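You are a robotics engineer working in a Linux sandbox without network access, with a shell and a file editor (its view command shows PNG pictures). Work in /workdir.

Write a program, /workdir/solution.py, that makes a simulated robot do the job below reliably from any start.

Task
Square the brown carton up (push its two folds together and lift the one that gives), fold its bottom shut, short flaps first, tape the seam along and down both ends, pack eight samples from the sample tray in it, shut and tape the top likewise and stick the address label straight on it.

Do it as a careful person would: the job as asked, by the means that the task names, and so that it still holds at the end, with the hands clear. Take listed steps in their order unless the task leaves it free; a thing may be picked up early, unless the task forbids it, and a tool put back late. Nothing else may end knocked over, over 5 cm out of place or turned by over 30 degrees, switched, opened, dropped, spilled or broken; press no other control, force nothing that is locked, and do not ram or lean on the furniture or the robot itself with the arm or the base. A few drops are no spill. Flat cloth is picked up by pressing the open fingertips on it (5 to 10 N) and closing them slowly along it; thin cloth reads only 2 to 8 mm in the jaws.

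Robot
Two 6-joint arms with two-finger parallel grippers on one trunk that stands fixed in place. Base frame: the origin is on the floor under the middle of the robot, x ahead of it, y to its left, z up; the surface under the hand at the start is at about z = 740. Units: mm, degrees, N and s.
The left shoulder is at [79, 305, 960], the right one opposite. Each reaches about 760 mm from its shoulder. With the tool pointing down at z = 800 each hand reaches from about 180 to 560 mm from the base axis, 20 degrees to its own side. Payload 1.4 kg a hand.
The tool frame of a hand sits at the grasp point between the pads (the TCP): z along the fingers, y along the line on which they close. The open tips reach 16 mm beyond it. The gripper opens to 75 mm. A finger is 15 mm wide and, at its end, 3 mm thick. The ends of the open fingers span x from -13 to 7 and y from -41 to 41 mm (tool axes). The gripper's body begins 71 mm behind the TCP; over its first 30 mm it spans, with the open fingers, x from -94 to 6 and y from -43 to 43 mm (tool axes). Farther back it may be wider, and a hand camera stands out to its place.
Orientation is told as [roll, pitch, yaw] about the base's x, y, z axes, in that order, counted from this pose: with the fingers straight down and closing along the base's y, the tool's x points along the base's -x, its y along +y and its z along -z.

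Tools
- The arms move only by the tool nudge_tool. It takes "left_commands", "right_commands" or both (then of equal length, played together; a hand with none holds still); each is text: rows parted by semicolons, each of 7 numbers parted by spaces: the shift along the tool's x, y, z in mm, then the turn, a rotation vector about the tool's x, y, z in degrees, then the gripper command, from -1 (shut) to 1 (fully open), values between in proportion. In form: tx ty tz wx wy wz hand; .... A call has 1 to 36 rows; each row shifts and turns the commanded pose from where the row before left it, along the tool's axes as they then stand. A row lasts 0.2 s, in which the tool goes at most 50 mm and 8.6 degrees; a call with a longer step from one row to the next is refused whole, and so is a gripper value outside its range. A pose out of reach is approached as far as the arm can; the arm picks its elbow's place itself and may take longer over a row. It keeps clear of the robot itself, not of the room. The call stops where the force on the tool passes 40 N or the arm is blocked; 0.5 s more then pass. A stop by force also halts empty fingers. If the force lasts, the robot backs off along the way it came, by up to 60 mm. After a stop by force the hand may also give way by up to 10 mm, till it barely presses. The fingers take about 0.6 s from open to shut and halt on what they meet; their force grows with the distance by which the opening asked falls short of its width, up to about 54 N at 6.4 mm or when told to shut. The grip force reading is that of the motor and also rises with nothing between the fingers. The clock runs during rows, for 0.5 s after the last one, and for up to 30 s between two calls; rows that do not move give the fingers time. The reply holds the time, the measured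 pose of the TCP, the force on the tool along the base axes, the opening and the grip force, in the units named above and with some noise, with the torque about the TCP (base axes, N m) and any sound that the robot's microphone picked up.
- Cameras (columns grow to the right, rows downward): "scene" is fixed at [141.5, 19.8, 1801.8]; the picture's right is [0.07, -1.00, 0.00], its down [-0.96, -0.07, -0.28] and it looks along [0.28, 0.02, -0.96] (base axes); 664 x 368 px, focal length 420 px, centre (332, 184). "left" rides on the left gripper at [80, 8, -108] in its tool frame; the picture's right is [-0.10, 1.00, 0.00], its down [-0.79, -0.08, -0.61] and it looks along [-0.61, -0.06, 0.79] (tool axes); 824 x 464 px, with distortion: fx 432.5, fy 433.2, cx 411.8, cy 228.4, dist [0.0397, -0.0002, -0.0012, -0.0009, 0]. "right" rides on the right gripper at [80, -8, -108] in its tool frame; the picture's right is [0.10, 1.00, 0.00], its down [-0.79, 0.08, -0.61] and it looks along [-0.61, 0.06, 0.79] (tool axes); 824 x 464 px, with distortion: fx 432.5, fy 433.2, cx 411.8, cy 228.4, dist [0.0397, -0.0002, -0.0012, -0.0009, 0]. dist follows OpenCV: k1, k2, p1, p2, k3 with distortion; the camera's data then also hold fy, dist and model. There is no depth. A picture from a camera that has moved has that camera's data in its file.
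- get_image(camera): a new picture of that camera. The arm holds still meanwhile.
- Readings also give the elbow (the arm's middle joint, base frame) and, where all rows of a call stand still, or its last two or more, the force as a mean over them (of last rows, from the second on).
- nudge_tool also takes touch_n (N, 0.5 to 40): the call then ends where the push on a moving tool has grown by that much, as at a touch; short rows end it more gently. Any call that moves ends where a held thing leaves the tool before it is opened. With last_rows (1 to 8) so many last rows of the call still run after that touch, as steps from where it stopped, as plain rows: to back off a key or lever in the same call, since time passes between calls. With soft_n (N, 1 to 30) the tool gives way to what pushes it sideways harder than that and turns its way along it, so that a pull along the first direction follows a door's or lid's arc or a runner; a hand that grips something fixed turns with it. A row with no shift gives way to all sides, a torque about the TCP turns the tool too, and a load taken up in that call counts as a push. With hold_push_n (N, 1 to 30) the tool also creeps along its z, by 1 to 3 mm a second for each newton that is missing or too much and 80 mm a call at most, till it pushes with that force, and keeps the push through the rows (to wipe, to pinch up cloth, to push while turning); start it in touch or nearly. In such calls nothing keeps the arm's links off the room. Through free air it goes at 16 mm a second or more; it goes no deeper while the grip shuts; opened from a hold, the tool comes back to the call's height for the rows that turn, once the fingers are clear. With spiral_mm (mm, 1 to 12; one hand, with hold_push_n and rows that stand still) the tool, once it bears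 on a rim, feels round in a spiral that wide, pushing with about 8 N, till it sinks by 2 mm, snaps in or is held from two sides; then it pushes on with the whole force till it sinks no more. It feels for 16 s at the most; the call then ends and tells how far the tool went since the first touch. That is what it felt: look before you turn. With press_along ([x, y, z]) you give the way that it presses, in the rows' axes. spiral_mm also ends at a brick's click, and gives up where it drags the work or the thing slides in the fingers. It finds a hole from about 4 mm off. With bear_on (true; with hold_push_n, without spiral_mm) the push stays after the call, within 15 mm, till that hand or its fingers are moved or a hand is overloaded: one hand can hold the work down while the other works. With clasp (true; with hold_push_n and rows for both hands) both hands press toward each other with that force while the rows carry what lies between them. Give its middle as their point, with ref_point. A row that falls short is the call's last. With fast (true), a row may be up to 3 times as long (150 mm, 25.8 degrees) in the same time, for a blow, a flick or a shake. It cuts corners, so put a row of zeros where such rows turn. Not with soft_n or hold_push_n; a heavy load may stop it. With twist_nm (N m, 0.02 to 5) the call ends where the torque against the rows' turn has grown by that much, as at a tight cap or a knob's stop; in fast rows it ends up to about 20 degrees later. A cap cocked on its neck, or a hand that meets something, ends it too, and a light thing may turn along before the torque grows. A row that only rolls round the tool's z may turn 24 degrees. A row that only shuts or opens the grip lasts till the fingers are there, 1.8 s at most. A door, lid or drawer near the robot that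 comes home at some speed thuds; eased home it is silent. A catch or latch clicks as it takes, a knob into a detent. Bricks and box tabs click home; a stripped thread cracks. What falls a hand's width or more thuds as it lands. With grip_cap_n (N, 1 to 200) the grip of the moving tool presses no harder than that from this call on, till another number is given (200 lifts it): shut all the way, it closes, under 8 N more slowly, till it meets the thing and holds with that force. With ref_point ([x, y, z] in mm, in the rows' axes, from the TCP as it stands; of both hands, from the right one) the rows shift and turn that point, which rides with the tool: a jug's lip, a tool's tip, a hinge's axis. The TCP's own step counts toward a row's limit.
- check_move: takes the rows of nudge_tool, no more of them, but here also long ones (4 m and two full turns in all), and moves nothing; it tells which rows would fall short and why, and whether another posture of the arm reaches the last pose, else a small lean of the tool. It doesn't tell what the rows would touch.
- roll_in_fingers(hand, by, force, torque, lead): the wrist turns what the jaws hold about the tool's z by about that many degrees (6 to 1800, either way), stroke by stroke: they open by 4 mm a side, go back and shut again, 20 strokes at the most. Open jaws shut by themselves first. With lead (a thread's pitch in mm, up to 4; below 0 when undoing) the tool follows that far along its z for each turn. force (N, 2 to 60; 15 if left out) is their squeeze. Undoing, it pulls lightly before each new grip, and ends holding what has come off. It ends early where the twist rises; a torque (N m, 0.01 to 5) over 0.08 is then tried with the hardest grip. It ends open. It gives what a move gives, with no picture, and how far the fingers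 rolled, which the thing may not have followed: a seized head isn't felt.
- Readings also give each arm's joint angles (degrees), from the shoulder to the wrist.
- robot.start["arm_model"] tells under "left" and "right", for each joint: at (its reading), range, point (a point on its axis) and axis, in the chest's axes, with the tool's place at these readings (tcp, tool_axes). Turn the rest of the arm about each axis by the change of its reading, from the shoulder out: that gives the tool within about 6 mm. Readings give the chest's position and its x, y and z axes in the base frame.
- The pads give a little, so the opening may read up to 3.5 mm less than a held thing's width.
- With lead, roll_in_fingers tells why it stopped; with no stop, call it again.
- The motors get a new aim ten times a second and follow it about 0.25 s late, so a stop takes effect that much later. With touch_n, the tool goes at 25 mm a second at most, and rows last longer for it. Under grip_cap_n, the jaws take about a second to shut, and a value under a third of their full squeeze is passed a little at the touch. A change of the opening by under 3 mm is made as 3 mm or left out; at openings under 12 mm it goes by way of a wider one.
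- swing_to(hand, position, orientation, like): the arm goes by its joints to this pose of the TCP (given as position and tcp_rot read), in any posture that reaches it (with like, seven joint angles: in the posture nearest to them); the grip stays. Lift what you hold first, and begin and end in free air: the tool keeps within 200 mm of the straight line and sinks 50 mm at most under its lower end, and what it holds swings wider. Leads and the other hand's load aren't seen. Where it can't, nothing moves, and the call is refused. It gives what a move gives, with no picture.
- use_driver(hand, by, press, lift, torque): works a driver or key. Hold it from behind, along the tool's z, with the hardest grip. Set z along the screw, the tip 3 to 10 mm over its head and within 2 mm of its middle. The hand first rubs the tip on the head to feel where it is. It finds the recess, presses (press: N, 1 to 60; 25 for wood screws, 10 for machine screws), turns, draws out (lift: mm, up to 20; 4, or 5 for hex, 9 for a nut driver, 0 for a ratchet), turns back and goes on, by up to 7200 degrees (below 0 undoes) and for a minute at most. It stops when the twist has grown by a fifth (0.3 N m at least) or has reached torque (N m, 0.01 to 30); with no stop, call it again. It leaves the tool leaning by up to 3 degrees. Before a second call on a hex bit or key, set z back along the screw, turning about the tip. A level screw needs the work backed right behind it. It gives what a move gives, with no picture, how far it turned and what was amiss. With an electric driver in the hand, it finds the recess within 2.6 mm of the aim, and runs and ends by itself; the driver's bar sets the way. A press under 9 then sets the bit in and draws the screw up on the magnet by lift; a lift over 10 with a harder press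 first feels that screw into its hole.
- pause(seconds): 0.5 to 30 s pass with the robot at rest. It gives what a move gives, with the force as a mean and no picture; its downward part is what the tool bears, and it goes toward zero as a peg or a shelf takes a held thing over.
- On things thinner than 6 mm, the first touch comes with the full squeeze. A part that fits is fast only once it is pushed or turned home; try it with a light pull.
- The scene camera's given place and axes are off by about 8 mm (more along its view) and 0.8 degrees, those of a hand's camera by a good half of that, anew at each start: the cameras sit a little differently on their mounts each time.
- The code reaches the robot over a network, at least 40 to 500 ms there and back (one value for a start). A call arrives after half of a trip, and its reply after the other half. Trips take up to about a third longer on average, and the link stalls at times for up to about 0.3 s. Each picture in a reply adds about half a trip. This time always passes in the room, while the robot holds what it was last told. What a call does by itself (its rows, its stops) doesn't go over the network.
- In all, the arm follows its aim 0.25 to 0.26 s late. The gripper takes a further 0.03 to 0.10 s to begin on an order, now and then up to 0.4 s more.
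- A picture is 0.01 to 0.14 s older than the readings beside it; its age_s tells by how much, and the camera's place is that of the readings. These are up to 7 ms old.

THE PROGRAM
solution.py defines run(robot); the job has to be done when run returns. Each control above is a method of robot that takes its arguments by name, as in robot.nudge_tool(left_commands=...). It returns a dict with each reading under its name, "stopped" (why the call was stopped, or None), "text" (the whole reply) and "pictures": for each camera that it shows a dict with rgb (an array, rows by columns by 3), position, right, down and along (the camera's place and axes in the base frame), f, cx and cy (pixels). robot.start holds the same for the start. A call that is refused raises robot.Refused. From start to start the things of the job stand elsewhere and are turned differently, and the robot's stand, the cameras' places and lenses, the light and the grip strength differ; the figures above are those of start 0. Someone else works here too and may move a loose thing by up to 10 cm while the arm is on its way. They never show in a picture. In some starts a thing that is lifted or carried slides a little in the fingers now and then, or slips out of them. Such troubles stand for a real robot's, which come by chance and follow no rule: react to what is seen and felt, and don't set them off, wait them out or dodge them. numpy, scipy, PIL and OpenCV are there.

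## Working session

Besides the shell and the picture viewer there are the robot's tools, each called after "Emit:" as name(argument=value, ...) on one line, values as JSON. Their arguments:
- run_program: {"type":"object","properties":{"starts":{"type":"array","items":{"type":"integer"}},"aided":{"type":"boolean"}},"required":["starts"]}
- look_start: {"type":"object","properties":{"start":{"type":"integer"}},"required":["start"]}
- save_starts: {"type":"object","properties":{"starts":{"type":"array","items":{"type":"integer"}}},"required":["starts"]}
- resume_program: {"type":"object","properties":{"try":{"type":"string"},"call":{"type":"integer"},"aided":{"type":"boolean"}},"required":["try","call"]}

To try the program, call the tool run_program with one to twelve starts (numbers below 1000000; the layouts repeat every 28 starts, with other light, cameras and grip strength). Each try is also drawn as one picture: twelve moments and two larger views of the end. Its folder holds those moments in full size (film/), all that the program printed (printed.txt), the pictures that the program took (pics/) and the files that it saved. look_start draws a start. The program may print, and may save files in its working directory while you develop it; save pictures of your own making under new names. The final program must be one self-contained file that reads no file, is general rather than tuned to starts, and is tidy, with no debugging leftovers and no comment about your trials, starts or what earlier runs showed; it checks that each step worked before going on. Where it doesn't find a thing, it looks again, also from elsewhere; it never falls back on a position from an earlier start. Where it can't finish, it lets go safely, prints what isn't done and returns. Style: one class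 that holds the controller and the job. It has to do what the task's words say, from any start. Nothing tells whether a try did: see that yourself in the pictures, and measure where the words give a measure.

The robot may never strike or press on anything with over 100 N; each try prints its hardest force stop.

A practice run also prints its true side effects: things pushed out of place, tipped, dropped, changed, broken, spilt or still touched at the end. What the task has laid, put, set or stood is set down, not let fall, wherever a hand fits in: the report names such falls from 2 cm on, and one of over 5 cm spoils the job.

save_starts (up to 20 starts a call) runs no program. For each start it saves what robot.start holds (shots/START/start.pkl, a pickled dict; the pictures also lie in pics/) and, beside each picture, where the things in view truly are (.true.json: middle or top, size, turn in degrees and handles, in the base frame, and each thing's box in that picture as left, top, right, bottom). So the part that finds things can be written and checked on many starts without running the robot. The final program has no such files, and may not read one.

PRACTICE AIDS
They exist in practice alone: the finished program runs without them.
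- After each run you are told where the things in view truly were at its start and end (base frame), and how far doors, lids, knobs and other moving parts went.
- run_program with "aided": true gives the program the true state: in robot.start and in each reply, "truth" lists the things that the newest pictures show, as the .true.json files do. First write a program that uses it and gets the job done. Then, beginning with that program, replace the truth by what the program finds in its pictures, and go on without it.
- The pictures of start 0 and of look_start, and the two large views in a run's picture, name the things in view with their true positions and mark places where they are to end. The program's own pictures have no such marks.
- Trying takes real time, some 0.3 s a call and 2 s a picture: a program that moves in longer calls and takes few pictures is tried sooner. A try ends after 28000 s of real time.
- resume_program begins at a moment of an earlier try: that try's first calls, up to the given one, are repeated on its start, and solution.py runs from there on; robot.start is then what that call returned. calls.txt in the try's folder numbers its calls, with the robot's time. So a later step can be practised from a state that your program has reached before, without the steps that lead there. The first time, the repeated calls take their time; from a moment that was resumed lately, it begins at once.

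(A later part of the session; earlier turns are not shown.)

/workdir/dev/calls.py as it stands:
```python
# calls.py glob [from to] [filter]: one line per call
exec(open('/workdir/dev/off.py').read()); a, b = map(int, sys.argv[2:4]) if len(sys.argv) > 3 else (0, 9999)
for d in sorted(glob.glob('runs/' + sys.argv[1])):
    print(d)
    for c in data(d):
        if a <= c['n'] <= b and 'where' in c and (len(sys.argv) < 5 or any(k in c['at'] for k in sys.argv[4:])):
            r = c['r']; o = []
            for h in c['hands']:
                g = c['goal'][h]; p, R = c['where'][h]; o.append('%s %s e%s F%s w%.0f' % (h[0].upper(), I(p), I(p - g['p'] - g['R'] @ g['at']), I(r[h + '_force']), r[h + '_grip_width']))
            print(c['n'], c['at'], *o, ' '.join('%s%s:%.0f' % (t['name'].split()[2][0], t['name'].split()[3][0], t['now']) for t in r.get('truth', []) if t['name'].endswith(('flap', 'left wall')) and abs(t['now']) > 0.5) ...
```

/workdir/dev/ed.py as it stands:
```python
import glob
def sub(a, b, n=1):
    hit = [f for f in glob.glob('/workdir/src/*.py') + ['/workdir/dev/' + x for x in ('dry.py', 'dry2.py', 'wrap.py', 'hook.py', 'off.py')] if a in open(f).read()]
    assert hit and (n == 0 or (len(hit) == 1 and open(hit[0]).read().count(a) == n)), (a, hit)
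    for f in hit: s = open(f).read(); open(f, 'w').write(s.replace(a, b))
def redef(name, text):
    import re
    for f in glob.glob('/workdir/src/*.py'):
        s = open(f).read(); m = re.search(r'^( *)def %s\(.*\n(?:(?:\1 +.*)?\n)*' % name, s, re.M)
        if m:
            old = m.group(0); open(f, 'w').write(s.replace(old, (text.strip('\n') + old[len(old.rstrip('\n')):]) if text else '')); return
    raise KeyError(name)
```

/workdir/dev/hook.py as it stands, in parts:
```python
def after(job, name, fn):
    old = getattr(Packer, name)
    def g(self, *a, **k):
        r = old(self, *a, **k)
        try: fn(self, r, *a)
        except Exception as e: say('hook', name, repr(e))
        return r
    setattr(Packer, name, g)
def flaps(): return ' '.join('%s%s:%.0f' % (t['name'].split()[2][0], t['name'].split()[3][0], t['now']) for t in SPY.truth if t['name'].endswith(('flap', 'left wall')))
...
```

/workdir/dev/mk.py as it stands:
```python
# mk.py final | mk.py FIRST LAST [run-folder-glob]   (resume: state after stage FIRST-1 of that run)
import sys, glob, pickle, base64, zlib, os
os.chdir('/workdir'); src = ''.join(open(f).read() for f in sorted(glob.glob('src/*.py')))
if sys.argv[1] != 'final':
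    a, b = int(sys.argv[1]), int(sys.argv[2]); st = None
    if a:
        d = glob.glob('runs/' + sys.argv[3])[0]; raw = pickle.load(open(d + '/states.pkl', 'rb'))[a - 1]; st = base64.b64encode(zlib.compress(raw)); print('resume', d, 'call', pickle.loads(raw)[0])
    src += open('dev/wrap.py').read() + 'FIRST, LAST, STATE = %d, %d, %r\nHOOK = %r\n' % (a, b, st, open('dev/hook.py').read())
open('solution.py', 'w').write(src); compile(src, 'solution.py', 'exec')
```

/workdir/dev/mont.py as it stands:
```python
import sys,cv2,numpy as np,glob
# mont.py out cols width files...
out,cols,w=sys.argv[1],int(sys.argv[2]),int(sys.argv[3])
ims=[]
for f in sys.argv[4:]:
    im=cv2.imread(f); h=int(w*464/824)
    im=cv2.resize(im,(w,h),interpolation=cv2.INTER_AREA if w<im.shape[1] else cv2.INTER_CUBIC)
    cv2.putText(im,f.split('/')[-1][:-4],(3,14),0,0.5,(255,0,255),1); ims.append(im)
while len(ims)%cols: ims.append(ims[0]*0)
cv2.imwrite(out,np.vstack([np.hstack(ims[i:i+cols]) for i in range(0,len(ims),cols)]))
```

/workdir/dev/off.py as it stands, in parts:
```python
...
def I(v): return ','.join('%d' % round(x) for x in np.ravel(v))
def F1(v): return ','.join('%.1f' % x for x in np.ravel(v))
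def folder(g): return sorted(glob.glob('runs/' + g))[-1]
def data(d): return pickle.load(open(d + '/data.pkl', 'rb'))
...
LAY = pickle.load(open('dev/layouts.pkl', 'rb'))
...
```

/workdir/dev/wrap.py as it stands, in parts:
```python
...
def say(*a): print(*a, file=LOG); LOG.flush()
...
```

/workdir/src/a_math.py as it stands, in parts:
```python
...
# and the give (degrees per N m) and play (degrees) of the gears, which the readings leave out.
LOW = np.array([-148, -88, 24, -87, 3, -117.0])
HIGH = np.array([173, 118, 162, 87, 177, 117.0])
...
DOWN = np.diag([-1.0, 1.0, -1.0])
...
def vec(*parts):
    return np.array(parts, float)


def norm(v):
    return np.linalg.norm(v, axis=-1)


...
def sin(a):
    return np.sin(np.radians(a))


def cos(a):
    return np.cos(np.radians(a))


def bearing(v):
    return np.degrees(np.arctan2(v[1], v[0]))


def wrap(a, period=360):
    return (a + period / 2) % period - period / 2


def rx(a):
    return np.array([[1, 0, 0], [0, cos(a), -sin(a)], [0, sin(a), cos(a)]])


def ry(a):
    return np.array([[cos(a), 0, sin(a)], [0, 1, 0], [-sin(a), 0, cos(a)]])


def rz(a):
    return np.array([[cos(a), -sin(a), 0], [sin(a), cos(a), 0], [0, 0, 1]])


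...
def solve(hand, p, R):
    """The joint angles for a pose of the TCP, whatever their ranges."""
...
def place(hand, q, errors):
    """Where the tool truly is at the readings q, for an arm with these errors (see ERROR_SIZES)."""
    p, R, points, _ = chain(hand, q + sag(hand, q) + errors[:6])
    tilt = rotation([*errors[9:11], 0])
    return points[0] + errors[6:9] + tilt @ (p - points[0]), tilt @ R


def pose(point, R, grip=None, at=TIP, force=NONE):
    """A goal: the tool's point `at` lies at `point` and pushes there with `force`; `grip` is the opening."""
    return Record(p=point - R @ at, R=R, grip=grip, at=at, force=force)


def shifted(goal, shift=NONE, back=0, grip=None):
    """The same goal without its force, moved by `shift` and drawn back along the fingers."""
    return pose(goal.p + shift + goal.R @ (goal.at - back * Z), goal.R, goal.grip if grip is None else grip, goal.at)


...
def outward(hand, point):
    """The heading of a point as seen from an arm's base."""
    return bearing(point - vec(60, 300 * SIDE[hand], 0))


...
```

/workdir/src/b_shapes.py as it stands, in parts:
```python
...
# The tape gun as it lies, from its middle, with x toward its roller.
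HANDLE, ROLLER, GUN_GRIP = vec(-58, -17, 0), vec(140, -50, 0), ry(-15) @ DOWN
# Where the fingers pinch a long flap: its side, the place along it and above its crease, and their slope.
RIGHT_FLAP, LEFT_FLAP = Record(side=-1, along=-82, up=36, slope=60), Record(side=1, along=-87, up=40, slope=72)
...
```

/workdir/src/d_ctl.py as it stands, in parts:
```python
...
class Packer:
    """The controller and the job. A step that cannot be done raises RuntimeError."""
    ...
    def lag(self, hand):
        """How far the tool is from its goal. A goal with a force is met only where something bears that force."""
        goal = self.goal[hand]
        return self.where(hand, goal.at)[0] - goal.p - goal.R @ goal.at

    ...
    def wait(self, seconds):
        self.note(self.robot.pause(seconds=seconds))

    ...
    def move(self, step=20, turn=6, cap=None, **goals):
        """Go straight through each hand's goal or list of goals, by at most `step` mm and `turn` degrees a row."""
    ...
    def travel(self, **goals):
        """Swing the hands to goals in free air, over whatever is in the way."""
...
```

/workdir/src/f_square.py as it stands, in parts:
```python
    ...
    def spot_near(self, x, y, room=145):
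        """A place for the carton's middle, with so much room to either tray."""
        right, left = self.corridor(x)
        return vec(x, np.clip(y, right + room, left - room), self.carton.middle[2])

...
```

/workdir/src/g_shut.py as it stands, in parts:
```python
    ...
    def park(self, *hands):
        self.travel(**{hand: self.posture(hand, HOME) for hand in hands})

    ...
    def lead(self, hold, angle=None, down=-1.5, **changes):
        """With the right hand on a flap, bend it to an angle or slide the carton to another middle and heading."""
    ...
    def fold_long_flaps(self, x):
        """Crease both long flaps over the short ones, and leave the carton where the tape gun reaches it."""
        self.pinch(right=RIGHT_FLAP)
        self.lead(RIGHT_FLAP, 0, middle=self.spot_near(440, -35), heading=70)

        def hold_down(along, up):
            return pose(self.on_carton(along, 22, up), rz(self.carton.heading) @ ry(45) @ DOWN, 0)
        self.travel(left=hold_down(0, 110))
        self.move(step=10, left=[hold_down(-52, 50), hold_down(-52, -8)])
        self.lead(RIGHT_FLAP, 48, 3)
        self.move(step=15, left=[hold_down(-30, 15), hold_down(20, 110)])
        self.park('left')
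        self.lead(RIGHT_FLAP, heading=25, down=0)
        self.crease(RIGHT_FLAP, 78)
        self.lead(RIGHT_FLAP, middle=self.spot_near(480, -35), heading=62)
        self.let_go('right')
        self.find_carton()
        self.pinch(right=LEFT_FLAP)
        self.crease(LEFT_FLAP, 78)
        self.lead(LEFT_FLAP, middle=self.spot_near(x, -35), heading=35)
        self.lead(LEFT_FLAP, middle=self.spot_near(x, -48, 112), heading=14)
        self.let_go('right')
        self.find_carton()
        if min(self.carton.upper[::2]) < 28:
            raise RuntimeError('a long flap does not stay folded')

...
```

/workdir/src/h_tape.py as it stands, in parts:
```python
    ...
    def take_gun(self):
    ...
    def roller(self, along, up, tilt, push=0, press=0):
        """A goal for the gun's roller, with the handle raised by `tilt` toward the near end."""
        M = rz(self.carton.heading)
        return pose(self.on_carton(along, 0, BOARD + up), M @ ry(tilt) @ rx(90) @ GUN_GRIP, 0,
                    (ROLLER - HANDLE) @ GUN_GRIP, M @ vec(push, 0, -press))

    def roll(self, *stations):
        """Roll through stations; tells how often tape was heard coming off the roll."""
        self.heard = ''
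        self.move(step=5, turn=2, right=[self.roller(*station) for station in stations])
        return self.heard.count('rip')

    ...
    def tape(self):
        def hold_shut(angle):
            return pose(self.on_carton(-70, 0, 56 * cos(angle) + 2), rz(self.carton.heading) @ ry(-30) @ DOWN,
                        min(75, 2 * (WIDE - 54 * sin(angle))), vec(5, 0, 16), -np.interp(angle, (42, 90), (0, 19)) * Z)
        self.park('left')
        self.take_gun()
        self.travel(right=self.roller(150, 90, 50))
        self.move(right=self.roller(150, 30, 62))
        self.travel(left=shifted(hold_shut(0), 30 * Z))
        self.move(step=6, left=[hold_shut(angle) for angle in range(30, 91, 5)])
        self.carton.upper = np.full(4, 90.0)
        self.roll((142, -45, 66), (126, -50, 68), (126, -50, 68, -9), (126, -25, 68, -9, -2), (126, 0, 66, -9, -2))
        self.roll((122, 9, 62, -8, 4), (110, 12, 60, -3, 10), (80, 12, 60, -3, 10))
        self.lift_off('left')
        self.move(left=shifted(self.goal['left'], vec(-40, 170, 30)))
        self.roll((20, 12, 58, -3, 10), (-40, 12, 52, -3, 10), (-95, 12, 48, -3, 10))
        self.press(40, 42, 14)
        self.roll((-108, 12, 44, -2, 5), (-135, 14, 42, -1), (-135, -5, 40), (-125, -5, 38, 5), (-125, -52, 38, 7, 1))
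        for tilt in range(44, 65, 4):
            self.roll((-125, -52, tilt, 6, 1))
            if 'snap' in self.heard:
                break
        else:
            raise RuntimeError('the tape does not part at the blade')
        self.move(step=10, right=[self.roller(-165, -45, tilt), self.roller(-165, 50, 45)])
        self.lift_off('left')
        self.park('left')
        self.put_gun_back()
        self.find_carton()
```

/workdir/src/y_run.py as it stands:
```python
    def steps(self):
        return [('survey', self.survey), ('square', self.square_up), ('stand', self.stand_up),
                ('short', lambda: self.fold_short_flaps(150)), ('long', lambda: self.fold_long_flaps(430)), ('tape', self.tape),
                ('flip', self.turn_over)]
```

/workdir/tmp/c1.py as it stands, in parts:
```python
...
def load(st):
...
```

```bash
cd /workdir && cat > dev/troll.py <<'E'
def troll(truth):
    T = lambda n: ([t for t in truth if t['name'].endswith(n)] + [None])[0]
    g, c = T('red tape gun'), T('brown carton')
    if not (g and c): return '-'
    hd = wrap(c['yaw'], 180); M = rz(hd); top = 927.5 if c['centre'][2] > 840 else 853.5
    C = vec(*c['centre'][:2], top + 3.5) - 76.75 * M @ Y * (1 if c['centre'][1] > -40 else -1)
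    a, b = (vec(*g['centre']) - C) @ M, (vec(*g['handles'][0]) - C) @ M; om = bearing((a[0] - b[0], b[2] - a[2])) + 10.4
    r = a + 140 * vec(cos(om), 0, -sin(om)) - 50 * vec(sin(om), 0, cos(om)); r[1] += (a[1] - b[1]) * 140 / 93
    return 'T om %.0f roller %s' % (om, I(r))
E
python - <<'E'
exec(open('dev/off.py').read()); exec(open('dev/troll.py').read())
for c in data('runs/073_start22'):
    if c['n'] in (148,149,151,152,153,156,159): print(c['n'], troll(c['r']['truth']), [ (I(t['centre']), t['yaw']) for t in c['r']['truth'] if t['name']=='brown carton'], I(c['r']['right_joint angles']), I(c['sent']['right']))
E
```

```text
148 T om 50 roller 144,-2,79 [('426,36,871', -164.0)] 13,42,0,37,61,13,86 13,42,35,61,9,84
149 T om 65 roller 130,-2,-2 [('422,35,871', -164.0)] 13,53,0,28,65,13,92 13,54,24,66,10,91
151 T om 61 roller 139,11,21 [('422,34,871', -164.0)] 13,52,0,30,64,12,93 13,54,24,66,10,91
152 T om 75 roller 81,29,11 [('420,33,871', -163.0)] 14,51,0,34,76,7,92 13,56,24,85,5,90
153 T om 63 roller 68,18,12 [('420,33,871', -163.0)] 13,29,0,72,54,11,86 13,30,71,59,16,87
156 T om 50 roller -100,21,11 [('419,34,872', -163.0)] 11,-20,0,130,40,10,78 10,-18,129,48,14,79
159 T om 41 roller -127,16,-60 [('420,33,871', -162.0)] 9,-30,0,156,18,10,72 8,-29,154,14,10,64
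```

```bash
cd /workdir
python - <<'E'
s=open('dev/hook0.py').read(); s=s[:s.index('def rl(')]
s+=open('dev/troll.py').read()+'''globals()['troll'] = troll
def rl(j, r, *a):
    c = SPY.T('brown carton'); M = rz(j.carton.heading)
    say('#%d roll' % SPY.n, I(a[-1]), 'rips', r, 'lag', I(j.lag('right') @ M), 'F', I(np.array(j.reply['right_force']) @ M), 'snap' * ('snap' in j.heard), troll(SPY.truth), 'c', c and I([*c['centre'][:2], c['yaw']]), 'q', I(np.delete(j.reply['right_joint angles'], 2)[2:]), flaps())
after(job, 'roll', rl)
'''
open('dev/hook0.py','w').write(s)
open('dev/split.py','w').write('''def split(self, *st, old=Packer.roll): return sum(old(self, s) for s in st)
Packer.roll = split
''')
exec(open('dev/ed.py').read())
sub("""        self.travel(right=self.roller(150, 90, 50))
        self.move(right=self.roller(150, 30, 62))
""","""        self.travel(right=self.roller(150, 90, 50))
        self.roll((150, 60, 55))
""")
sub("self.roll((142, -45, 66), (126, -50, 68), ", "self.roll((150, 30, 60), (142, -45, 66), (126, -50, 68), ")
E
cat dev/hook0.py dev/split.py > dev/hook.py; python dev/mk.py 5 5 071_start22
```

```text
resume runs/071_start22 call 142
```

Emit:
resume_program(try="071_start22", call=142, aided=true)

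```text
start 22: the program ran to its end; ended at 397 s after 11 calls; force stops 0; side effects: fs gun is still touched; picture: runs/074_start22/film.png
truly, at the start (base frame, mm): brown carton middle [409.0, 0.0, 742.0], turned -80.0 degrees; sample middle [466.0, 299.0, 768.0], turned -114.0 degrees; brown carton inside top [360.0, -8.0, 818.0], turned -80.0 degrees; sample middle [294.0, 258.0, 768.0], turned -110.0 degrees; sample middle [391.0, 319.0, 768.0], turned -103.0 degrees; sample middle [315.0, 339.0, 768.0], turned -117.0 degrees; sample middle [369.0, 238.0, 768.0], turned -96.0 degrees; sample middle [520.0, 198.0, 768.0], turned -93.0 degrees; sample middle [444.0, 218.0, 768.0], turned -107.0 degrees; sample middle [541.0, 279.0, 768.0], turned -100.0 degrees; address label middle [385.0, -514.0, 820.0], turned -90.0 degrees; brown carton front bottom flap middle [316.0, -16.0, 742.0], turned to 0.0 degrees (shut 90.0, open 0.0); brown carton left bottom flap middle [314.0, 19.0, 748.0], turned to 0.0 degrees (shut 90.0, open 0.0); sample tray middle [417.0, 268.0, 746.0], turned -105.0 degrees; brown carton back bottom flap middle [342.0, -164.0, 751.0], turned to 0.0 degrees (shut 90.0, open 0.0); brown carton left wall middle [403.0, 35.0, 748.0], turned to 2.0 degrees (shut 90.0, open 0.0)
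truly, at the end (base frame, mm): brown carton middle [426.0, 36.0, 871.0], turned -164.0 degrees; sample middle [466.0, 299.0, 768.0], turned -114.0 degrees; brown carton inside top [447.0, -38.0, 921.0], turned -164.0 degrees; sample middle [294.0, 258.0, 768.0], turned -110.0 degrees; sample middle [391.0, 319.0, 768.0], turned -103.0 degrees; sample middle [315.0, 339.0, 768.0], turned -117.0 degrees; sample middle [369.0, 238.0, 768.0], turned -96.0 degrees; sample middle [520.0, 198.0, 768.0], turned -93.0 degrees; sample middle [444.0, 218.0, 768.0], turned -107.0 degrees; sample middle [541.0, 279.0, 768.0], turned -100.0 degrees; red tape gun middle [543.0, -13.0, 1121.0], turned 16.0 degrees; brown carton front bottom flap middle [433.0, 11.0, 956.0], turned to 41.5 degrees (shut 90.0, open 0.0); brown carton right bottom flap middle [376.0, -58.0, 926.0], turned to 86.3 degrees (shut 90.0, open 0.0); brown carton left bottom flap middle [518.0, -18.0, 926.0], turned to 86.4 degrees (shut 90.0, open 0.0); brown carton back bottom flap middle [461.0, -88.0, 956.0], turned to 40.7 degrees (shut 90.0, open 0.0); brown carton right wall middle [339.0, -69.0, 871.0], turned to 89.7 degrees (shut 90.0, open 0.0)
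truly, parts that move: brown carton front bottom flap turns from 90 (shut) to 0 (open) degrees: 0 at the start, 0 to 41.5 on the way, 41.5 at the end; brown carton left bottom flap turns from 90 (shut) to 0 (open) degrees: 0 at the start, 0 to 86.4 on the way, 86.4 at the end; brown carton back bottom flap turns from 90 (shut) to 0 (open) degrees: 0 at the start, 0 to 40.7 on the way, 40.7 at the end; brown carton left wall turns from 90 (shut) to 0 (open) degrees: 2 at the start, 2 to 89.7 on the way, 89.7 at the end; brown carton right bottom flap turns from 90 (shut) to 0 (open) degrees: 86.3 at the start, 86.3 to 86.3 on the way, 86.3 at the end; brown carton right wall turns from 90 (shut) to 0 (open) degrees: 89.7 at the start, 89.7 to 89.7 on the way, 89.7 at the end; brown carton back wall turns from 90 (shut) to 0 (open) degrees: 90.3 at the start, 90.3 to 90.3 on the way, 90.3 at the end; brown carton back top flap turns from 90 (shut) to 0 (open) degrees: 0.5 at the start, 0.5 to 0.5 on the way, 0.5 at the end
FAIL #150 RuntimeError('stopped in row 13 (left hand): the arm was blocked; the commanded pose is now the measured one') [('tape', 982), ('travel', 603), ('move', 568), ('play', 556)]
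```

```bash
cd /workdir && cat runs/074_start22/log.txt | cut -c1-200
```

```text
== 5 tape #142 t373
#149 roll 150,60,55 rips 0 lag -4,1,2 F -4,1,-5  T om 56 roller 137,1,52 c 426,36,-164 q 31,66,12,86 fb:42 bb:41 lb:86 rb:86
FAIL #150 RuntimeError('stopped in row 13 (left hand): the arm was blocked; the commanded pose is now the measured one') [('tape', 982), ('travel', 603), ('move', 568), ('play', 556)]
```

```bash
cd /workdir && python dev/calls.py 074_start22 148 151 | cut -c1-170; python - <<'E'
exec(open('dev/off.py').read())
for r in ('073','074'):
  for c in data('runs/%s_start22'%r):
    if c['n'] in (149,150,151): print(r,c['n'], c['r']['time'], I(np.delete(c['r']['left_joint angles'],2)), I(c['sent']['left']), 'R', I(np.delete(c['r']['right_joint angles'],2)), I(c['r']['right_force']))
E
python dev/mont.py tmp/a.png 2 640 $(ls runs/074_start22/pics/*.png | tail -3) $(ls runs/074_start22/film/*.png | tail -1)
```

```text
runs/074_start22
148 tape:980 R 478,-17,1191 e0,0,0 F-5,0,-6 w22 fb:42 bb:41 lb:86 rb:86 
149 roll:961 R 574,-7,994 e-4,0,2 F-4,0,-5 w22 fb:42 bb:41 lb:86 rb:86 
150 tape:982 L 392,71,1015 e23,133,-3 F-4,3,-3 w75 fb:42 rb:86 lb:86 bb:41 stopped in row 13 (left hand): the arm was blocked; the commanded pose is now th
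073 149 393.2 0,5,95,70,90,0 0,5,95,70,90,0 R 13,53,28,65,13,92 3,0,-3
073 150 397.1 54,44,32,87,118,64 54,44,32,87,118,64 R 13,52,30,64,12,93 5,0,-2
073 151 401.6 54,42,55,72,118,66 54,44,56,74,114,65 R 13,52,30,64,12,93 5,0,-3
074 149 393.6 0,5,95,70,90,0 0,5,95,70,90,0 R 13,48,31,66,12,86 -4,0,-5
074 150 396.8 37,31,52,82,109,44 54,44,32,87,118,64 R 13,48,30,68,14,87 3,0,-2Traceback (most recent call last):
  File "<stdin>", line 4, in <module>
KeyError: 'time'
```

View /workdir/tmp/a.png

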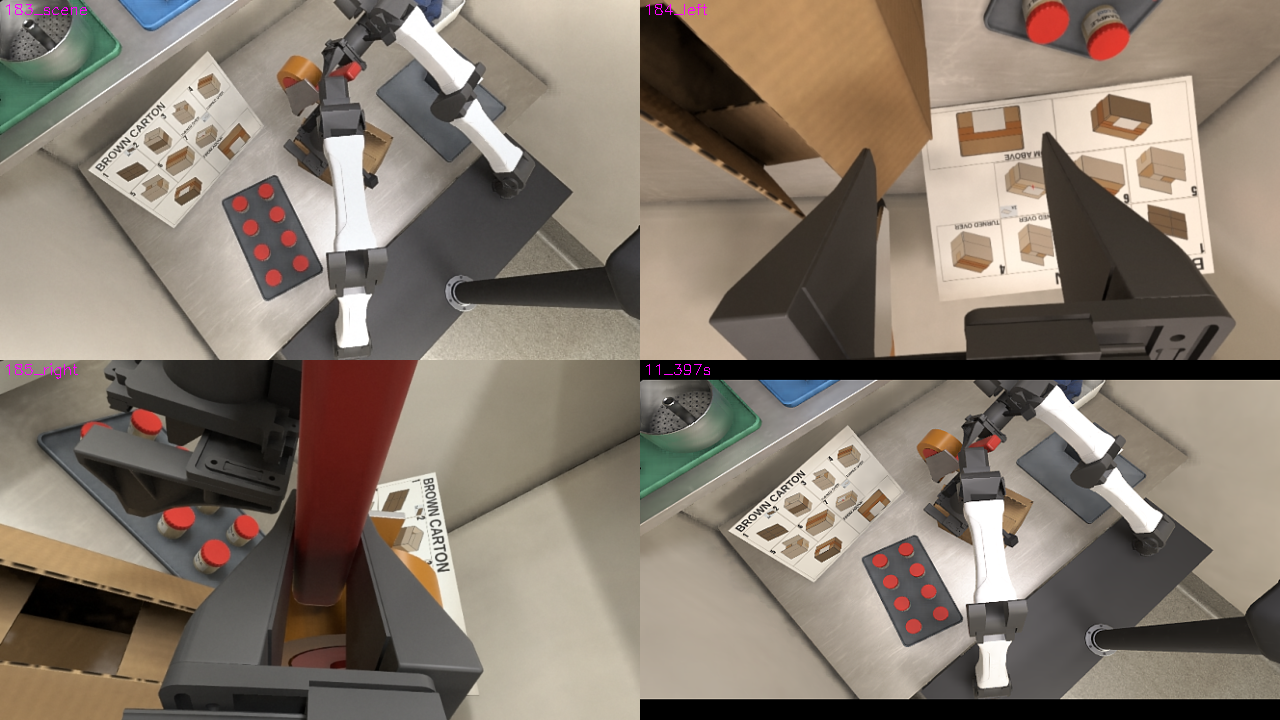

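```bash
cd /workdir
cat >> dev/off.py <<'E'
def state(d, k): return pickle.loads(pickle.load(open(d + '/states.pkl', 'rb'))[k])[1]
def gauge(st, start):
    "true -> gauge, 2D rigid, from the survey"
    l = LAY[start % 28]; J = np.array([x['centre'] if isinstance(x, dict) else x for x in l['samples']], float)[:, :2]; L = vec(*l['address label']['centre'][:2])
    A = np.array([J[norm(J - s).argmin()] for s in st['samples']] + [L] * 4); B = np.array(list(st['samples']) + [st['label'][:2]] * 4)
    H = (A - A.mean(0)).T @ (B - B.mean(0)); R = rz(bearing((H[0, 0] + H[1, 1], H[0, 1] - H[1, 0])))
    return lambda p: R @ (vec(*p) - [*A.mean(0), 0]) + [*B.mean(0), 0]
E
python - <<'E'
exec(open('dev/off.py').read())
st=state('runs/071_start22',4); G=gauge(st,22); print('gun',F1(st['gun']),F1(G((376,-368,774))),'carton',F1(st['carton'].middle),F1(G((447,-38,871))), 'err', F1(st['errors']['right']))
for r in ('073','074'):
  for c in data('runs/%s_start22'%r):
    if c['n'] in (146,147,148,149,150,151,153,156,159) and 'where' in c:
        g=[t for t in c['r']['truth'] if t['name']=='red tape gun']
        if not g: continue
        g=g[0]; p,R=c['where']['right']; p=p-R@c['goal']['right']['at']; A=R@GUN_GRIP.T
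        print(r,c['n'],'handle in hand',F1((G(g['handles'][0])-p)@A+HANDLE),'centre',F1((G(g['centre'])-p)@A+HANDLE), 'err world', F1(G(g['handles'][0])-p-A@(vec(-93,-17,0)-HANDLE)))
E
```

```text
gun 357.6,-373.1,-0.1 357.7,-372.7,774.0 carton 432.5,-45.0,871.5 432.0,-43.5,871.0 err -0.6,-0.4,-0.2,5.8,0.5,-2.7,7.1,-0.2,-4.5,0.0,-0.1,-2.1,2.7,5.0,-0.0,0.0,0.0,0.1
073 146 handle in hand -92.2,-15.3,0.7 centre 0.8,1.7,0.9 err world 0.8,1.7,0.7
073 147 handle in hand -92.7,-15.1,0.7 centre 1.4,2.4,0.9 err world 0.3,1.9,0.6
073 148 handle in hand -88.6,-26.2,-2.2 centre 4.7,-10.0,-2.7 err world -4.7,1.0,-9.3
073 149 handle in hand -73.1,-35.9,-0.6 centre 21.8,-25.2,-1.1 err world -7.0,-0.7,-26.5
073 150 handle in hand -90.3,-32.4,2.6 centre 2.2,-13.4,-3.0 err world -11.5,-5.2,-9.5
073 151 handle in hand -91.0,-31.6,1.8 centre 2.5,-13.3,-3.8 err world -11.3,-4.3,-8.6
073 153 handle in hand -90.4,-18.7,3.1 centre 2.0,0.5,-3.1 err world 0.4,-3.0,-3.2
073 156 handle in hand -89.8,-17.3,2.0 centre 3.1,1.1,-4.0 err world 2.2,-1.3,-2.7
073 159 handle in hand -90.2,-16.0,1.9 centre 3.0,-0.5,-4.4 err world 3.2,-1.1,-1.0
074 146 handle in hand -93.0,-14.8,0.6 centre 1.1,1.6,0.5 err world 0.1,2.2,0.6
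074 147 handle in hand -92.3,-15.5,0.6 centre 0.7,2.5,0.1 err world 0.7,1.5,0.6
074 148 handle in hand -87.7,-26.4,-1.2 centre 6.0,-11.0,-2.5 err world -3.9,0.2,-10.1
074 149 handle in hand -89.7,-29.3,-1.0 centre 3.4,-12.9,-2.1 err world -8.2,-1.1,-9.7
074 150 handle in hand -92.5,-30.7,1.0 centre 0.0,-12.2,-2.2 err world -10.6,-3.8,-7.8
```

```bash
cd /workdir && python - <<'E'
exec(open('dev/off.py').read())
st=state('runs/071_start22',4); G=gauge(st,22)
for r in ('073','074'):
  for c in data('runs/%s_start22'%r):
    if c['n'] in (147,148,149,150,153,156,159) and 'where' in c:
        x=c['r']; q=np.delete(x['right_joint angles'],2); a=x['right_tcp_rot']; R=rz(a[2])@ry(a[1])@rx(a[0])@DOWN; p=vec(*x['right_position'])
        g=[t for t in x['truth'] if t['name']=='red tape gun'][0]
        def err(q):
            P,Q=place('right',q,st['errors']['right']); A=Q@GUN_GRIP.T; return F1(G(g['centre'])-P+A@HANDLE)
        print(r,c['n'],F1(q),'|',F1(solve('right',p,R)-q),'|',F1(c['sent']['right']-q),'err q',err(q),'err sent',err(c['sent']['right']))
E
```

```text
073 147 -20.9,-9.0,112.2,55.9,83.9,-17.8 | -0.0,0.0,-0.0,0.0,-0.0,-0.0 | 0.3,-0.1,-0.2,-1.7,-0.8,0.2 err q 0.4,2.3,0.3 err sent -8.4,1.4,-4.1
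073 148 13.2,41.7,37.3,61.1,12.9,85.5 | -0.1,0.1,-0.1,0.1,-0.0,0.0 | -0.1,0.5,-2.0,-0.4,-3.5,-1.2 err q -4.3,0.7,-12.9 err sent -0.1,-0.3,-29.1
073 149 13.2,52.6,27.7,65.0,12.7,91.6 | 0.0,0.1,-0.1,0.0,-0.0,0.0 | 0.1,1.4,-4.0,0.8,-2.8,-1.1 err q -11.9,-1.2,-34.6 err sent -9.0,-3.8,-50.3
073 150 13.2,51.8,29.8,63.7,12.0,92.7 | 0.1,-0.3,0.5,-0.4,0.1,0.1 | 0.1,2.2,-6.1,2.1,-2.1,-2.2 err q -12.7,0.5,-11.7 err sent -11.0,-1.8,-28.3
073 153 13.1,29.1,72.0,54.5,11.1,85.9 | -0.1,0.1,-0.2,0.5,-0.0,-0.3 | -0.1,1.3,-0.9,4.9,5.0,1.5 err q -0.2,3.4,1.4 err sent -0.3,9.7,25.7
073 156 10.8,-19.7,129.7,40.1,10.0,78.2 | 0.0,-0.0,0.1,-0.2,-0.0,0.1 | -0.4,1.8,-0.9,7.8,4.5,1.2 err q 1.0,4.9,1.3 err sent 3.3,11.0,24.7
073 159 8.9,-30.5,155.5,18.5,10.2,72.1 | -0.0,0.0,0.0,-0.1,-0.1,0.1 | -0.7,1.0,-1.5,-5.0,-0.5,-7.9 err q -1.1,4.4,-4.2 err sent -14.1,4.1,-20.1
074 147 -20.9,-9.0,112.2,56.0,84.1,-17.6 | 0.0,0.0,-0.0,-0.0,-0.0,0.1 | 0.3,-0.1,-0.2,-1.8,-1.0,0.0 err q -0.0,2.8,-0.5 err sent -9.4,1.4,-5.1
074 148 13.1,42.0,36.7,61.1,12.8,85.3 | 0.0,0.0,-0.1,0.1,-0.0,-0.0 | -0.0,0.2,-1.4,-0.4,-3.4,-1.0 err q -4.5,1.2,-13.9 err sent 0.9,-0.3,-29.1
074 149 13.2,47.7,30.9,66.0,12.4,86.1 | -0.0,0.2,-0.5,0.4,-0.0,-0.2 | -0.0,2.6,-5.9,2.3,-3.0,-1.9 err q -9.5,-1.0,-12.6 err sent -7.6,-2.8,-26.7
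074 150 13.1,48.4,29.8,67.9,14.0,86.6 | 0.0,-0.2,0.4,-0.3,0.0,0.1 | 0.1,1.9,-4.8,0.4,-4.6,-2.4 err q -11.3,-0.9,-10.3 err sent -7.6,-4.8,-31.7
```

```bash
cd /workdir && cp dev/hook0.py dev/hook.py; cat >> dev/hook.py <<'E'
def trial(j):
    j.park('left'); j.take_gun(); j.travel(right=j.roller(60, 110, 55))
    for s in (60, 90, 110, 122, 132):
        j.roll((s, 90, 55))
        for k in range(3): j.wait(0.6)
Packer.tape = trial
E
python dev/mk.py 5 5 071_start22; cp dev/hook0.py dev/hook.py
```

```text
resume runs/071_start22 call 142
```

Emit:
resume_program(try="071_start22", call=142, aided=true)

```text
start 22: the program ran to its end; ended at 418 s after 26 calls; force stops 0; side effects: fs gun is still touched; picture: runs/075_start22/film.png
truly, at the start (base frame, mm): brown carton middle [409.0, 0.0, 742.0], turned -80.0 degrees; sample middle [466.0, 299.0, 768.0], turned -114.0 degrees; brown carton inside top [360.0, -8.0, 818.0], turned -80.0 degrees; sample middle [294.0, 258.0, 768.0], turned -110.0 degrees; sample middle [391.0, 319.0, 768.0], turned -103.0 degrees; sample middle [315.0, 339.0, 768.0], turned -117.0 degrees; sample middle [369.0, 238.0, 768.0], turned -96.0 degrees; sample middle [520.0, 198.0, 768.0], turned -93.0 degrees; sample middle [444.0, 218.0, 768.0], turned -107.0 degrees; sample middle [541.0, 279.0, 768.0], turned -100.0 degrees; address label middle [385.0, -514.0, 820.0], turned -90.0 degrees; brown carton front bottom flap middle [316.0, -16.0, 742.0], turned to 0.0 degrees (shut 90.0, open 0.0); brown carton left bottom flap middle [314.0, 19.0, 748.0], turned to 0.0 degrees (shut 90.0, open 0.0); sample tray middle [417.0, 268.0, 746.0], turned -105.0 degrees; brown carton back bottom flap middle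 [342.0, -164.0, 751.0], turned to 0.0 degrees (shut 90.0, open 0.0); brown carton left wall middle [403.0, 35.0, 748.0], turned to 2.0 degrees (shut 90.0, open 0.0)
truly, at the end (base frame, mm): brown carton middle [426.0, 36.0, 871.0], turned -164.0 degrees; sample middle [466.0, 299.0, 768.0], turned -114.0 degrees; brown carton inside top [447.0, -38.0, 921.0], turned -164.0 degrees; sample middle [294.0, 258.0, 768.0], turned -110.0 degrees; sample middle [391.0, 319.0, 768.0], turned -103.0 degrees; sample middle [315.0, 339.0, 768.0], turned -117.0 degrees; sample middle [369.0, 238.0, 768.0], turned -96.0 degrees; sample middle [520.0, 198.0, 768.0], turned -93.0 degrees; sample middle [444.0, 218.0, 768.0], turned -107.0 degrees; sample middle [541.0, 279.0, 768.0], turned -100.0 degrees; address label middle [385.0, -514.0, 820.0], turned -90.0 degrees; red tape gun middle [524.0, -15.0, 1158.0], turned 16.0 degrees; brown carton front bottom flap middle [433.0, 11.0, 956.0], turned to 41.5 degrees (shut 90.0, open 0.0); brown carton back bottom flap middle [461.0, -88.0, 956.0], turned to 40.7 degrees (shut 90.0, open 0.0); sample tray middle [417.0, 268.0, 746.0], turned -105.0 degrees; brown carton left bottom flap middle [518.0, -18.0, 926.0], turned to 86.4 degrees (shut 90.0, open 0.0)
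truly, parts that move: brown carton front bottom flap turns from 90 (shut) to 0 (open) degrees: 0 at the start, 0 to 41.5 on the way, 41.5 at the end; brown carton left bottom flap turns from 90 (shut) to 0 (open) degrees: 0 at the start, 0 to 86.4 on the way, 86.4 at the end; brown carton back bottom flap turns from 90 (shut) to 0 (open) degrees: 0 at the start, 0 to 40.7 on the way, 40.7 at the end; brown carton left wall turns from 90 (shut) to 0 (open) degrees: 2 at the start, 2 to 2 on the way, 2 at the end; brown carton right bottom flap turns from 90 (shut) to 0 (open) degrees: 86.3 at the start, 86.3 to 86.3 on the way, 86.3 at the end; brown carton right wall turns from 90 (shut) to 0 (open) degrees: 89.7 at the start, 89.7 to 89.7 on the way, 89.7 at the end; brown carton back wall turns from 90 (shut) to 0 (open) degrees: 90.3 at the start, 90.3 to 90.3 on the way, 90.3 at the end; brown carton back top flap turns from 90 (shut) to 0 (open) degrees: 0.5 at the start, 0.5 to 0.5 on the way, 0.5 at the end
done
```

```bash
cd /workdir && cat > tmp/t2.py <<'E'
exec(open('dev/off.py').read())
st=state('runs/071_start22',4); G=gauge(st,22)
for c in data(folder(sys.argv[1])):
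    if c['n']>=147 and 'where' in c:
        x=c['r']; q=np.delete(x['right_joint angles'],2)
        g=[t for t in x['truth'] if t['name']=='red tape gun']
        if not g: continue
        def err(q):
            P,Q=place('right',q,st['errors']['right']); A=Q@GUN_GRIP.T; return F1(G(g[0]['centre'])-P+A@HANDLE)
        print(c['n'],c['call'][0],F1(q),'|',F1(c['sent']['right']-q),'err q',err(q), I(g[0]['centre']))
E
python tmp/t2.py 075*
```

```text
147 n -20.9,-8.6,112.0,56.0,83.8,-17.6 | 0.3,-0.5,-0.0,-1.8,-0.7,0.0 err q 0.7,3.3,-0.8 379,-367,975
148 n 12.7,23.2,58.8,64.9,12.7,83.3 | -0.1,0.2,-0.7,-0.5,-3.6,-1.1 err q 0.3,0.7,-3.8 467,-33,1185
149 n 12.6,21.6,66.4,60.0,12.5,83.2 | 0.0,-0.1,-0.9,-1.2,-3.4,-1.0 err q 0.4,1.3,-3.8 467,-33,1162
150 p 12.6,21.6,66.4,60.0,12.5,83.2 | 0.0,-0.1,-0.9,-1.2,-3.4,-1.0 err q 0.4,1.3,-3.8 467,-33,1162
151 p 12.6,21.6,66.4,60.0,12.5,83.2 | 0.0,-0.1,-0.9,-1.2,-3.4,-1.0 err q 0.4,1.3,-3.8 467,-33,1162
152 p 12.6,21.6,66.4,60.0,12.5,83.2 | 0.0,-0.1,-0.9,-1.2,-3.4,-1.0 err q 0.4,1.3,-3.8 467,-33,1162
153 n 12.9,29.1,55.2,61.2,12.5,84.6 | -0.1,0.6,-1.9,0.7,-3.3,-1.6 err q -0.4,-0.5,-4.0 495,-26,1165
154 p 12.9,29.1,55.2,61.2,12.5,84.6 | -0.1,0.6,-1.9,0.7,-3.3,-1.6 err q -0.4,0.5,-4.0 495,-25,1165
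155 p 12.9,29.1,55.2,61.2,12.5,84.6 | -0.1,0.6,-1.9,0.7,-3.3,-1.6 err q -0.4,0.5,-4.0 495,-25,1165
156 p 12.9,29.1,55.2,61.2,12.5,84.6 | -0.1,0.6,-1.9,0.7,-3.3,-1.6 err q -0.4,0.5,-4.0 495,-25,1165
157 n 13.0,35.5,45.2,64.2,12.5,85.4 | -0.1,1.1,-3.0,1.5,-3.2,-2.0 err q -1.7,0.3,-4.4 513,-20,1164
158 p 13.0,35.5,45.1,64.2,12.5,85.4 | -0.1,1.1,-2.9,1.5,-3.2,-2.0 err q -1.7,0.3,-4.9 513,-20,1164
159 p 13.0,35.5,45.1,64.2,12.5,85.4 | -0.1,1.1,-2.9,1.5,-3.2,-2.0 err q -1.7,0.3,-4.9 513,-20,1164
160 p 13.0,35.5,45.1,64.2,12.5,85.4 | -0.1,1.1,-2.9,1.5,-3.2,-2.0 err q -1.7,0.3,-4.9 513,-20,1164
161 n 13.1,40.2,37.0,67.2,12.5,86.0 | -0.1,1.9,-4.5,2.3,-3.2,-2.3 err q -4.5,-0.0,-6.4 521,-17,1163
162 p 13.1,40.3,36.5,67.4,12.5,86.0 | -0.1,1.8,-4.0,2.1,-3.2,-2.3 err q -4.4,0.0,-7.0 521,-17,1164
163 p 13.1,40.3,36.5,67.4,12.5,86.0 | -0.1,1.8,-4.0,2.1,-3.2,-2.3 err q -4.4,0.0,-7.0 521,-17,1164
164 p 13.2,40.3,36.5,67.4,12.5,86.0 | -0.2,1.8,-4.0,2.1,-3.2,-2.3 err q -3.9,-0.8,-7.0 521,-17,1164
165 n 13.1,45.6,27.4,71.2,12.4,86.0 | -0.0,1.5,-3.7,0.9,-3.0,-1.1 err q -6.9,-0.3,-29.2 528,-15,1140
166 p 13.1,45.6,27.1,71.3,12.4,86.0 | -0.0,1.5,-3.4,0.8,-3.0,-1.1 err q -10.6,-0.2,-12.6 524,-15,1158
167 p 13.1,45.6,27.1,71.3,12.4,86.0 | -0.0,1.5,-3.4,0.8,-3.0,-1.1 err q -10.6,-0.2,-12.6 524,-15,1158
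168 p 13.1,45.6,27.1,71.3,12.4,86.0 | -0.0,1.5,-3.4,0.8,-3.0,-1.1 err q -10.6,-0.2,-12.6 524,-15,1158
```

```bash
cd /workdir
cat > tmp/t3.py <<'E'
exec(open('dev/off.py').read())
def Q(x,y,top,hd,gam,H,s,up,om,yaw):
    G=ry(-gam)@DOWN; M=rz(hd); g=pose(vec(x,y,top)+M@vec(s,0,up), rz(yaw)@M@ry(om)@rx(90)@G,0,(ROLLER-vec(H,-17,0))@G); return solve('right',g.p,g.R)
for top in (931,857):
  for gam in (10,15,20):
    for hd in (10,14,18):
      o=[]
      for yw in (0,4,7):
        xs=np.arange(330,520,2)
        far=[x for x in xs if Q(x,-45,top,hd,gam,-52,128,-42,71,-yw)[2]>43]; near=[x for x in xs if max(Q(x,-45,top,hd,gam,-52,-125,-52,39,yw)[2],Q(x,-45,top,hd,gam,-52,-135,-5,42,yw)[2])<161]
        a=max(x for x in xs if x not in near)+2 if len(near)<len(xs) else 330; b=max(far); x=(a+b)/2
        o.append('%d..%d q5 %d,%d,%d'%(a,b,Q(x,-45,top,hd,gam,-52,128,-42,71,-yw)[4],Q(x,-45,top,hd,gam,-52,0,12,55,0)[4],Q(x,-45,top,hd,gam,-52,-125,-52,39,yw)[4]))
      print(top,gam,hd,' | '.join(o))
E
python tmp/t3.py
```

```text
931 10 10 460..440 q5 10,11,13 | 426..472 q5 12,11,8 | 392..492 q5 15,11,6
931 10 14 408..410 q5 9,9,7 | 356..446 q5 11,9,6 | 330..468 q5 13,9,8
931 10 18 330..380 q5 9,8,6 | 330..416 q5 10,8,10 | 330..444 q5 11,8,14
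931 15 10 460..436 q5 15,16,18 | 426..464 q5 17,16,12 | 396..482 q5 19,16,10
931 15 14 412..410 q5 14,14,12 | 364..440 q5 16,14,9 | 330..460 q5 18,14,9
931 15 18 334..386 q5 14,12,9 | 330..416 q5 15,12,11 | 330..438 q5 16,12,14
931 20 10 458..434 q5 20,21,23 | 428..458 q5 22,21,18 | 398..474 q5 24,21,14
931 20 14 414..412 q5 19,19,17 | 368..436 q5 21,19,13 | 330..456 q5 23,19,12
931 20 18 336..390 q5 19,17,12 | 330..416 q5 20,17,13 | 330..434 q5 21,17,15
857 10 10 490..460 q5 10,10,11 | 456..490 q5 12,10,7 | 422..510 q5 15,10,6
857 10 14 442..428 q5 9,8,7 | 388..464 q5 11,8,6 | 354..488 q5 13,9,8
857 10 18 366..398 q5 9,8,7 | 332..436 q5 10,8,11 | 330..462 q5 11,8,14
857 15 10 498..458 q5 15,15,16 | 468..486 q5 17,15,11 | 440..502 q5 19,15,9
857 15 14 458..434 q5 14,13,11 | 412..462 q5 15,13,9 | 378..482 q5 17,13,10
857 15 18 392..408 q5 14,12,9 | 350..438 q5 15,12,11 | 330..460 q5 16,12,14
857 20 10 506..458 q5 20,20,21 | 480..482 q5 22,20,16 | 454..498 q5 24,20,14
857 20 14 470..436 q5 19,18,15 | 432..462 q5 20,18,12 | 398..480 q5 22,18,12
857 20 18 414..414 q5 19,17,12 | 370..440 q5 20,17,13 | 346..460 q5 21,17,15
```

```bash
cd /workdir && python - <<'E'
exec(open('dev/ed.py').read())
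sub("LOW = np.array([-148, -88, 24,", "LOW = np.array([-148, -88, 42,")
sub("vec(-58, -17, 0)", "vec(-55, -17, 0)")
sub("""        self.lead(LEFT_FLAP, middle=self.spot_near(x, -35), heading=35)
        self.lead(LEFT_FLAP, middle=self.spot_near(x, -48, 112), heading=14)
""","""        self.lead(LEFT_FLAP, middle=self.spot_near(x + 20, -35), heading=35)
        middle = self.spot_near(x, -48, 120)
        self.lead(LEFT_FLAP, middle=middle, heading=outward('right', middle - 143 * rz(18) @ Y))
""")
sub("self.fold_long_flaps(430)", "self.fold_long_flaps(385)")
sub("""        self.travel(right=self.roller(150, 90, 50))
        self.roll((150, 60, 55))
        self.travel(left=shifted(hold_shut(0), 30 * Z))
        self.move(step=6, left=[hold_shut(angle) for angle in range(30, 91, 5)])
""","""        self.travel(right=self.roller(150, 95, 60))
        self.travel(left=shifted(hold_shut(0), vec(-70, 110, 30)))
        self.move(left=shifted(hold_shut(0), 20 * Z))
        self.move(step=6, left=[hold_shut(angle) for angle in range(30, 91, 5)])
""")
sub("self.roll((150, 30, 60), (142, -45, 66), (126, -50, 68), (126, -50, 68, -9), (126, -25, 68, -9, -2), (126, 0, 66, -9, -2))",
    "self.roll((150, 30, 64), (142, -44, 70), (126, -46, 72), (126, -46, 72, -7), (125, -25, 71, -7, -1), (125, -8, 68, -6, -1))")
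sub("self.roll((122, 9, 62, -8, 4), (110, 12, 60, -3, 10),", "self.roll((124, 0, 66, -5), (119, 9, 63, -4, 4), (110, 12, 60, -2, 9),")
E
python dev/dry.py 1 6 22 25 3 16
```

```text
t 389.40000000000003
square_up:807/squeeze:788 r roll 22:-3
square_up:807/squeeze:790 r roll 22:-3
square_up:807/squeeze:791 r roll 22:-1 3:-4 16:-4
square_up:807/squeeze:796 l jar 22:-3
tip_over:837/travel:603 l carton 22:32 25:31 3:5 16:5
fold_short_flaps:867/travel:603 l carton 22:10 25:10 3:10 16:10
fold_short_flaps:867/travel:603 r carton 22:10 25:10 3:10 16:10
fold_long_flaps:919/let_go:895 r turn J3 22:4 25:4
tape:999 r column 22:-3 25:-3
<genexpr>:844/tip_over:836 l turn J3 22:8 25:8 3:11 16:11
line_up:752/travel:603 r column 25:1
line_up:764/travel:603 r column 25:1
line_up:752/travel:603 l column 3:1
line_up:764/travel:603 l column 3:1
square_up:807/squeeze:799 r turn J3 3:11 16:11
square_up:807/squeeze:801 r turn J3 3:11 16:11
tip_over:837/travel:603 r carton 3:63 16:63
tip_over:837/travel:603 l turn J3 3:5 16:5
square_up:806/line_up:765 r turn J3 16:13
```

```bash
cd /workdir && cat dev/hook0.py dev/split.py > dev/hook.py; python dev/mk.py 4 6 071_start22
```

```text
resume runs/071_start22 call 108
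```

Emit:
resume_program(try="071_start22", call=108, aided=true)

```text
start 22: the program ran to its end; ended at 410 s after 48 calls; force stops 1, the hardest at 52 N; side effects: fs gun is still touched; fs carton back bottom is still touched; fs carton front bottom is still touched; picture: runs/076_start22/film.png
truly, at the start (base frame, mm): brown carton middle [409.0, 0.0, 742.0], turned -80.0 degrees; sample middle [466.0, 299.0, 768.0], turned -114.0 degrees; brown carton inside top [360.0, -8.0, 818.0], turned -80.0 degrees; sample middle [294.0, 258.0, 768.0], turned -110.0 degrees; sample middle [391.0, 319.0, 768.0], turned -103.0 degrees; sample middle [315.0, 339.0, 768.0], turned -117.0 degrees; sample middle [369.0, 238.0, 768.0], turned -96.0 degrees; sample middle [520.0, 198.0, 768.0], turned -93.0 degrees; sample middle [444.0, 218.0, 768.0], turned -107.0 degrees; sample middle [541.0, 279.0, 768.0], turned -100.0 degrees; address label middle [385.0, -514.0, 820.0], turned -90.0 degrees; brown carton front bottom flap middle [316.0, -16.0, 742.0], turned to 0.0 degrees (shut 90.0, open 0.0); brown carton left bottom flap middle [314.0, 19.0, 748.0], turned to 0.0 degrees (shut 90.0, open 0.0); sample tray middle [417.0, 268.0, 746.0], turned -105.0 degrees; brown carton back bottom flap middle [342.0, -164.0, 751.0], turned to 0.0 degrees (shut 90.0, open 0.0); brown carton left wall middle [403.0, 35.0, 748.0], turned to 2.0 degrees (shut 90.0, open 0.0)
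truly, at the end (base frame, mm): brown carton middle [366.0, 57.0, 868.0], turned -161.0 degrees; sample middle [466.0, 299.0, 768.0], turned -114.0 degrees; brown carton inside top [391.0, -15.0, 919.0], turned -161.0 degrees; sample middle [294.0, 258.0, 768.0], turned -110.0 degrees; sample middle [391.0, 319.0, 768.0], turned -103.0 degrees; sample middle [315.0, 339.0, 768.0], turned -117.0 degrees; sample middle [369.0, 238.0, 768.0], turned -96.0 degrees; sample middle [520.0, 198.0, 768.0], turned -93.0 degrees; sample middle [444.0, 218.0, 768.0], turned -107.0 degrees; sample middle [541.0, 279.0, 768.0], turned -100.0 degrees; brown carton right bottom flap middle [321.0, -39.0, 919.0], turned to 93.6 degrees (shut 90.0, open 0.0); red tape gun middle [526.0, 1.0, 1047.0], turned 14.0 degrees; brown carton right wall middle [286.0, -53.0, 870.0], turned to 89.9 degrees (shut 90.0, open 0.0); brown carton front bottom flap middle [378.0, 22.0, 927.0], turned to 85.9 degrees (shut 90.0, open 0.0); brown carton back bottom flap middle [404.0, -51.0, 926.0], turned to 90.6 degrees (shut 90.0, open 0.0); brown carton back wall middle [417.0, -88.0, 871.0], turned to 90.1 degrees (shut 90.0, open 0.0)
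truly, parts that move: brown carton front bottom flap turns from 90 (shut) to 0 (open) degrees: 0 at the start, -4.9 to 90.3 on the way, 85.9 at the end; brown carton left bottom flap turns from 90 (shut) to 0 (open) degrees: 0 at the start, 0 to 139.5 on the way, 86.4 at the end; brown carton back bottom flap turns from 90 (shut) to 0 (open) degrees: 0 at the start, -0.8 to 90.6 on the way, 90.6 at the end; brown carton left wall turns from 90 (shut) to 0 (open) degrees: 2 at the start, 2 to 90 on the way, 87.4 at the end; brown carton right bottom flap turns from 90 (shut) to 0 (open) degrees: -0 at the start, -0 to 142.4 on the way, 93.6 at the end; brown carton back wall turns from 90 (shut) to 0 (open) degrees: 91 at the start, 90.1 to 92.6 on the way, 90.1 at the end; brown carton right wall turns from 90 (shut) to 0 (open) degrees: 89 at the start, 86.9 to 89.9 on the way, 89.9 at the end; brown carton right top flap turns from 90 (shut) to 0 (open) degrees: -0 at the start, -0 to -0 on the way, -0 at the end
FAIL #153 RuntimeError('stopped in row 15 (left hand): the force on the tool passed its limit at 52 N (the readings are from after the stop) (forearm on the other arm); the commanded pose is now the measured one') [('tape', 986), ('split', 35), ('<genexpr>', 35), ('g', 4), ('roll', 962)]
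```

```bash
cd /workdir && cat runs/076_start22/log.txt | cut -c1-200
```

```text
== 4 long #108 t246
#128 carton 488,-38,872 hd 59.8 cor 87.0 42,85,-1,85 ok 0.87/1 | T ('437,8,871', -120.0) fb:-1 rb:88 lb:84 bb:42
#142 carton 385,-44,872 hd 19.1 cor 89.8 41,84,43,85 ok 0.94/1 | T ('374,34,871', -160.0) fb:42 rb:86 bb:40 lb:86
== 5 tape #142 t372
#152 roll 150,30,64 rips 0 lag 1,1,7 F 0,0,-3  T om 62 roller 147,4,34 c 374,33,-161 q 43,66,12,87 rb:90 fb:90 bb:90
FAIL #153 RuntimeError('stopped in row 15 (left hand): the force on the tool passed its limit at 52 N (the readings are from after the stop) (forearm on the other arm); the commanded pose is now the m
```

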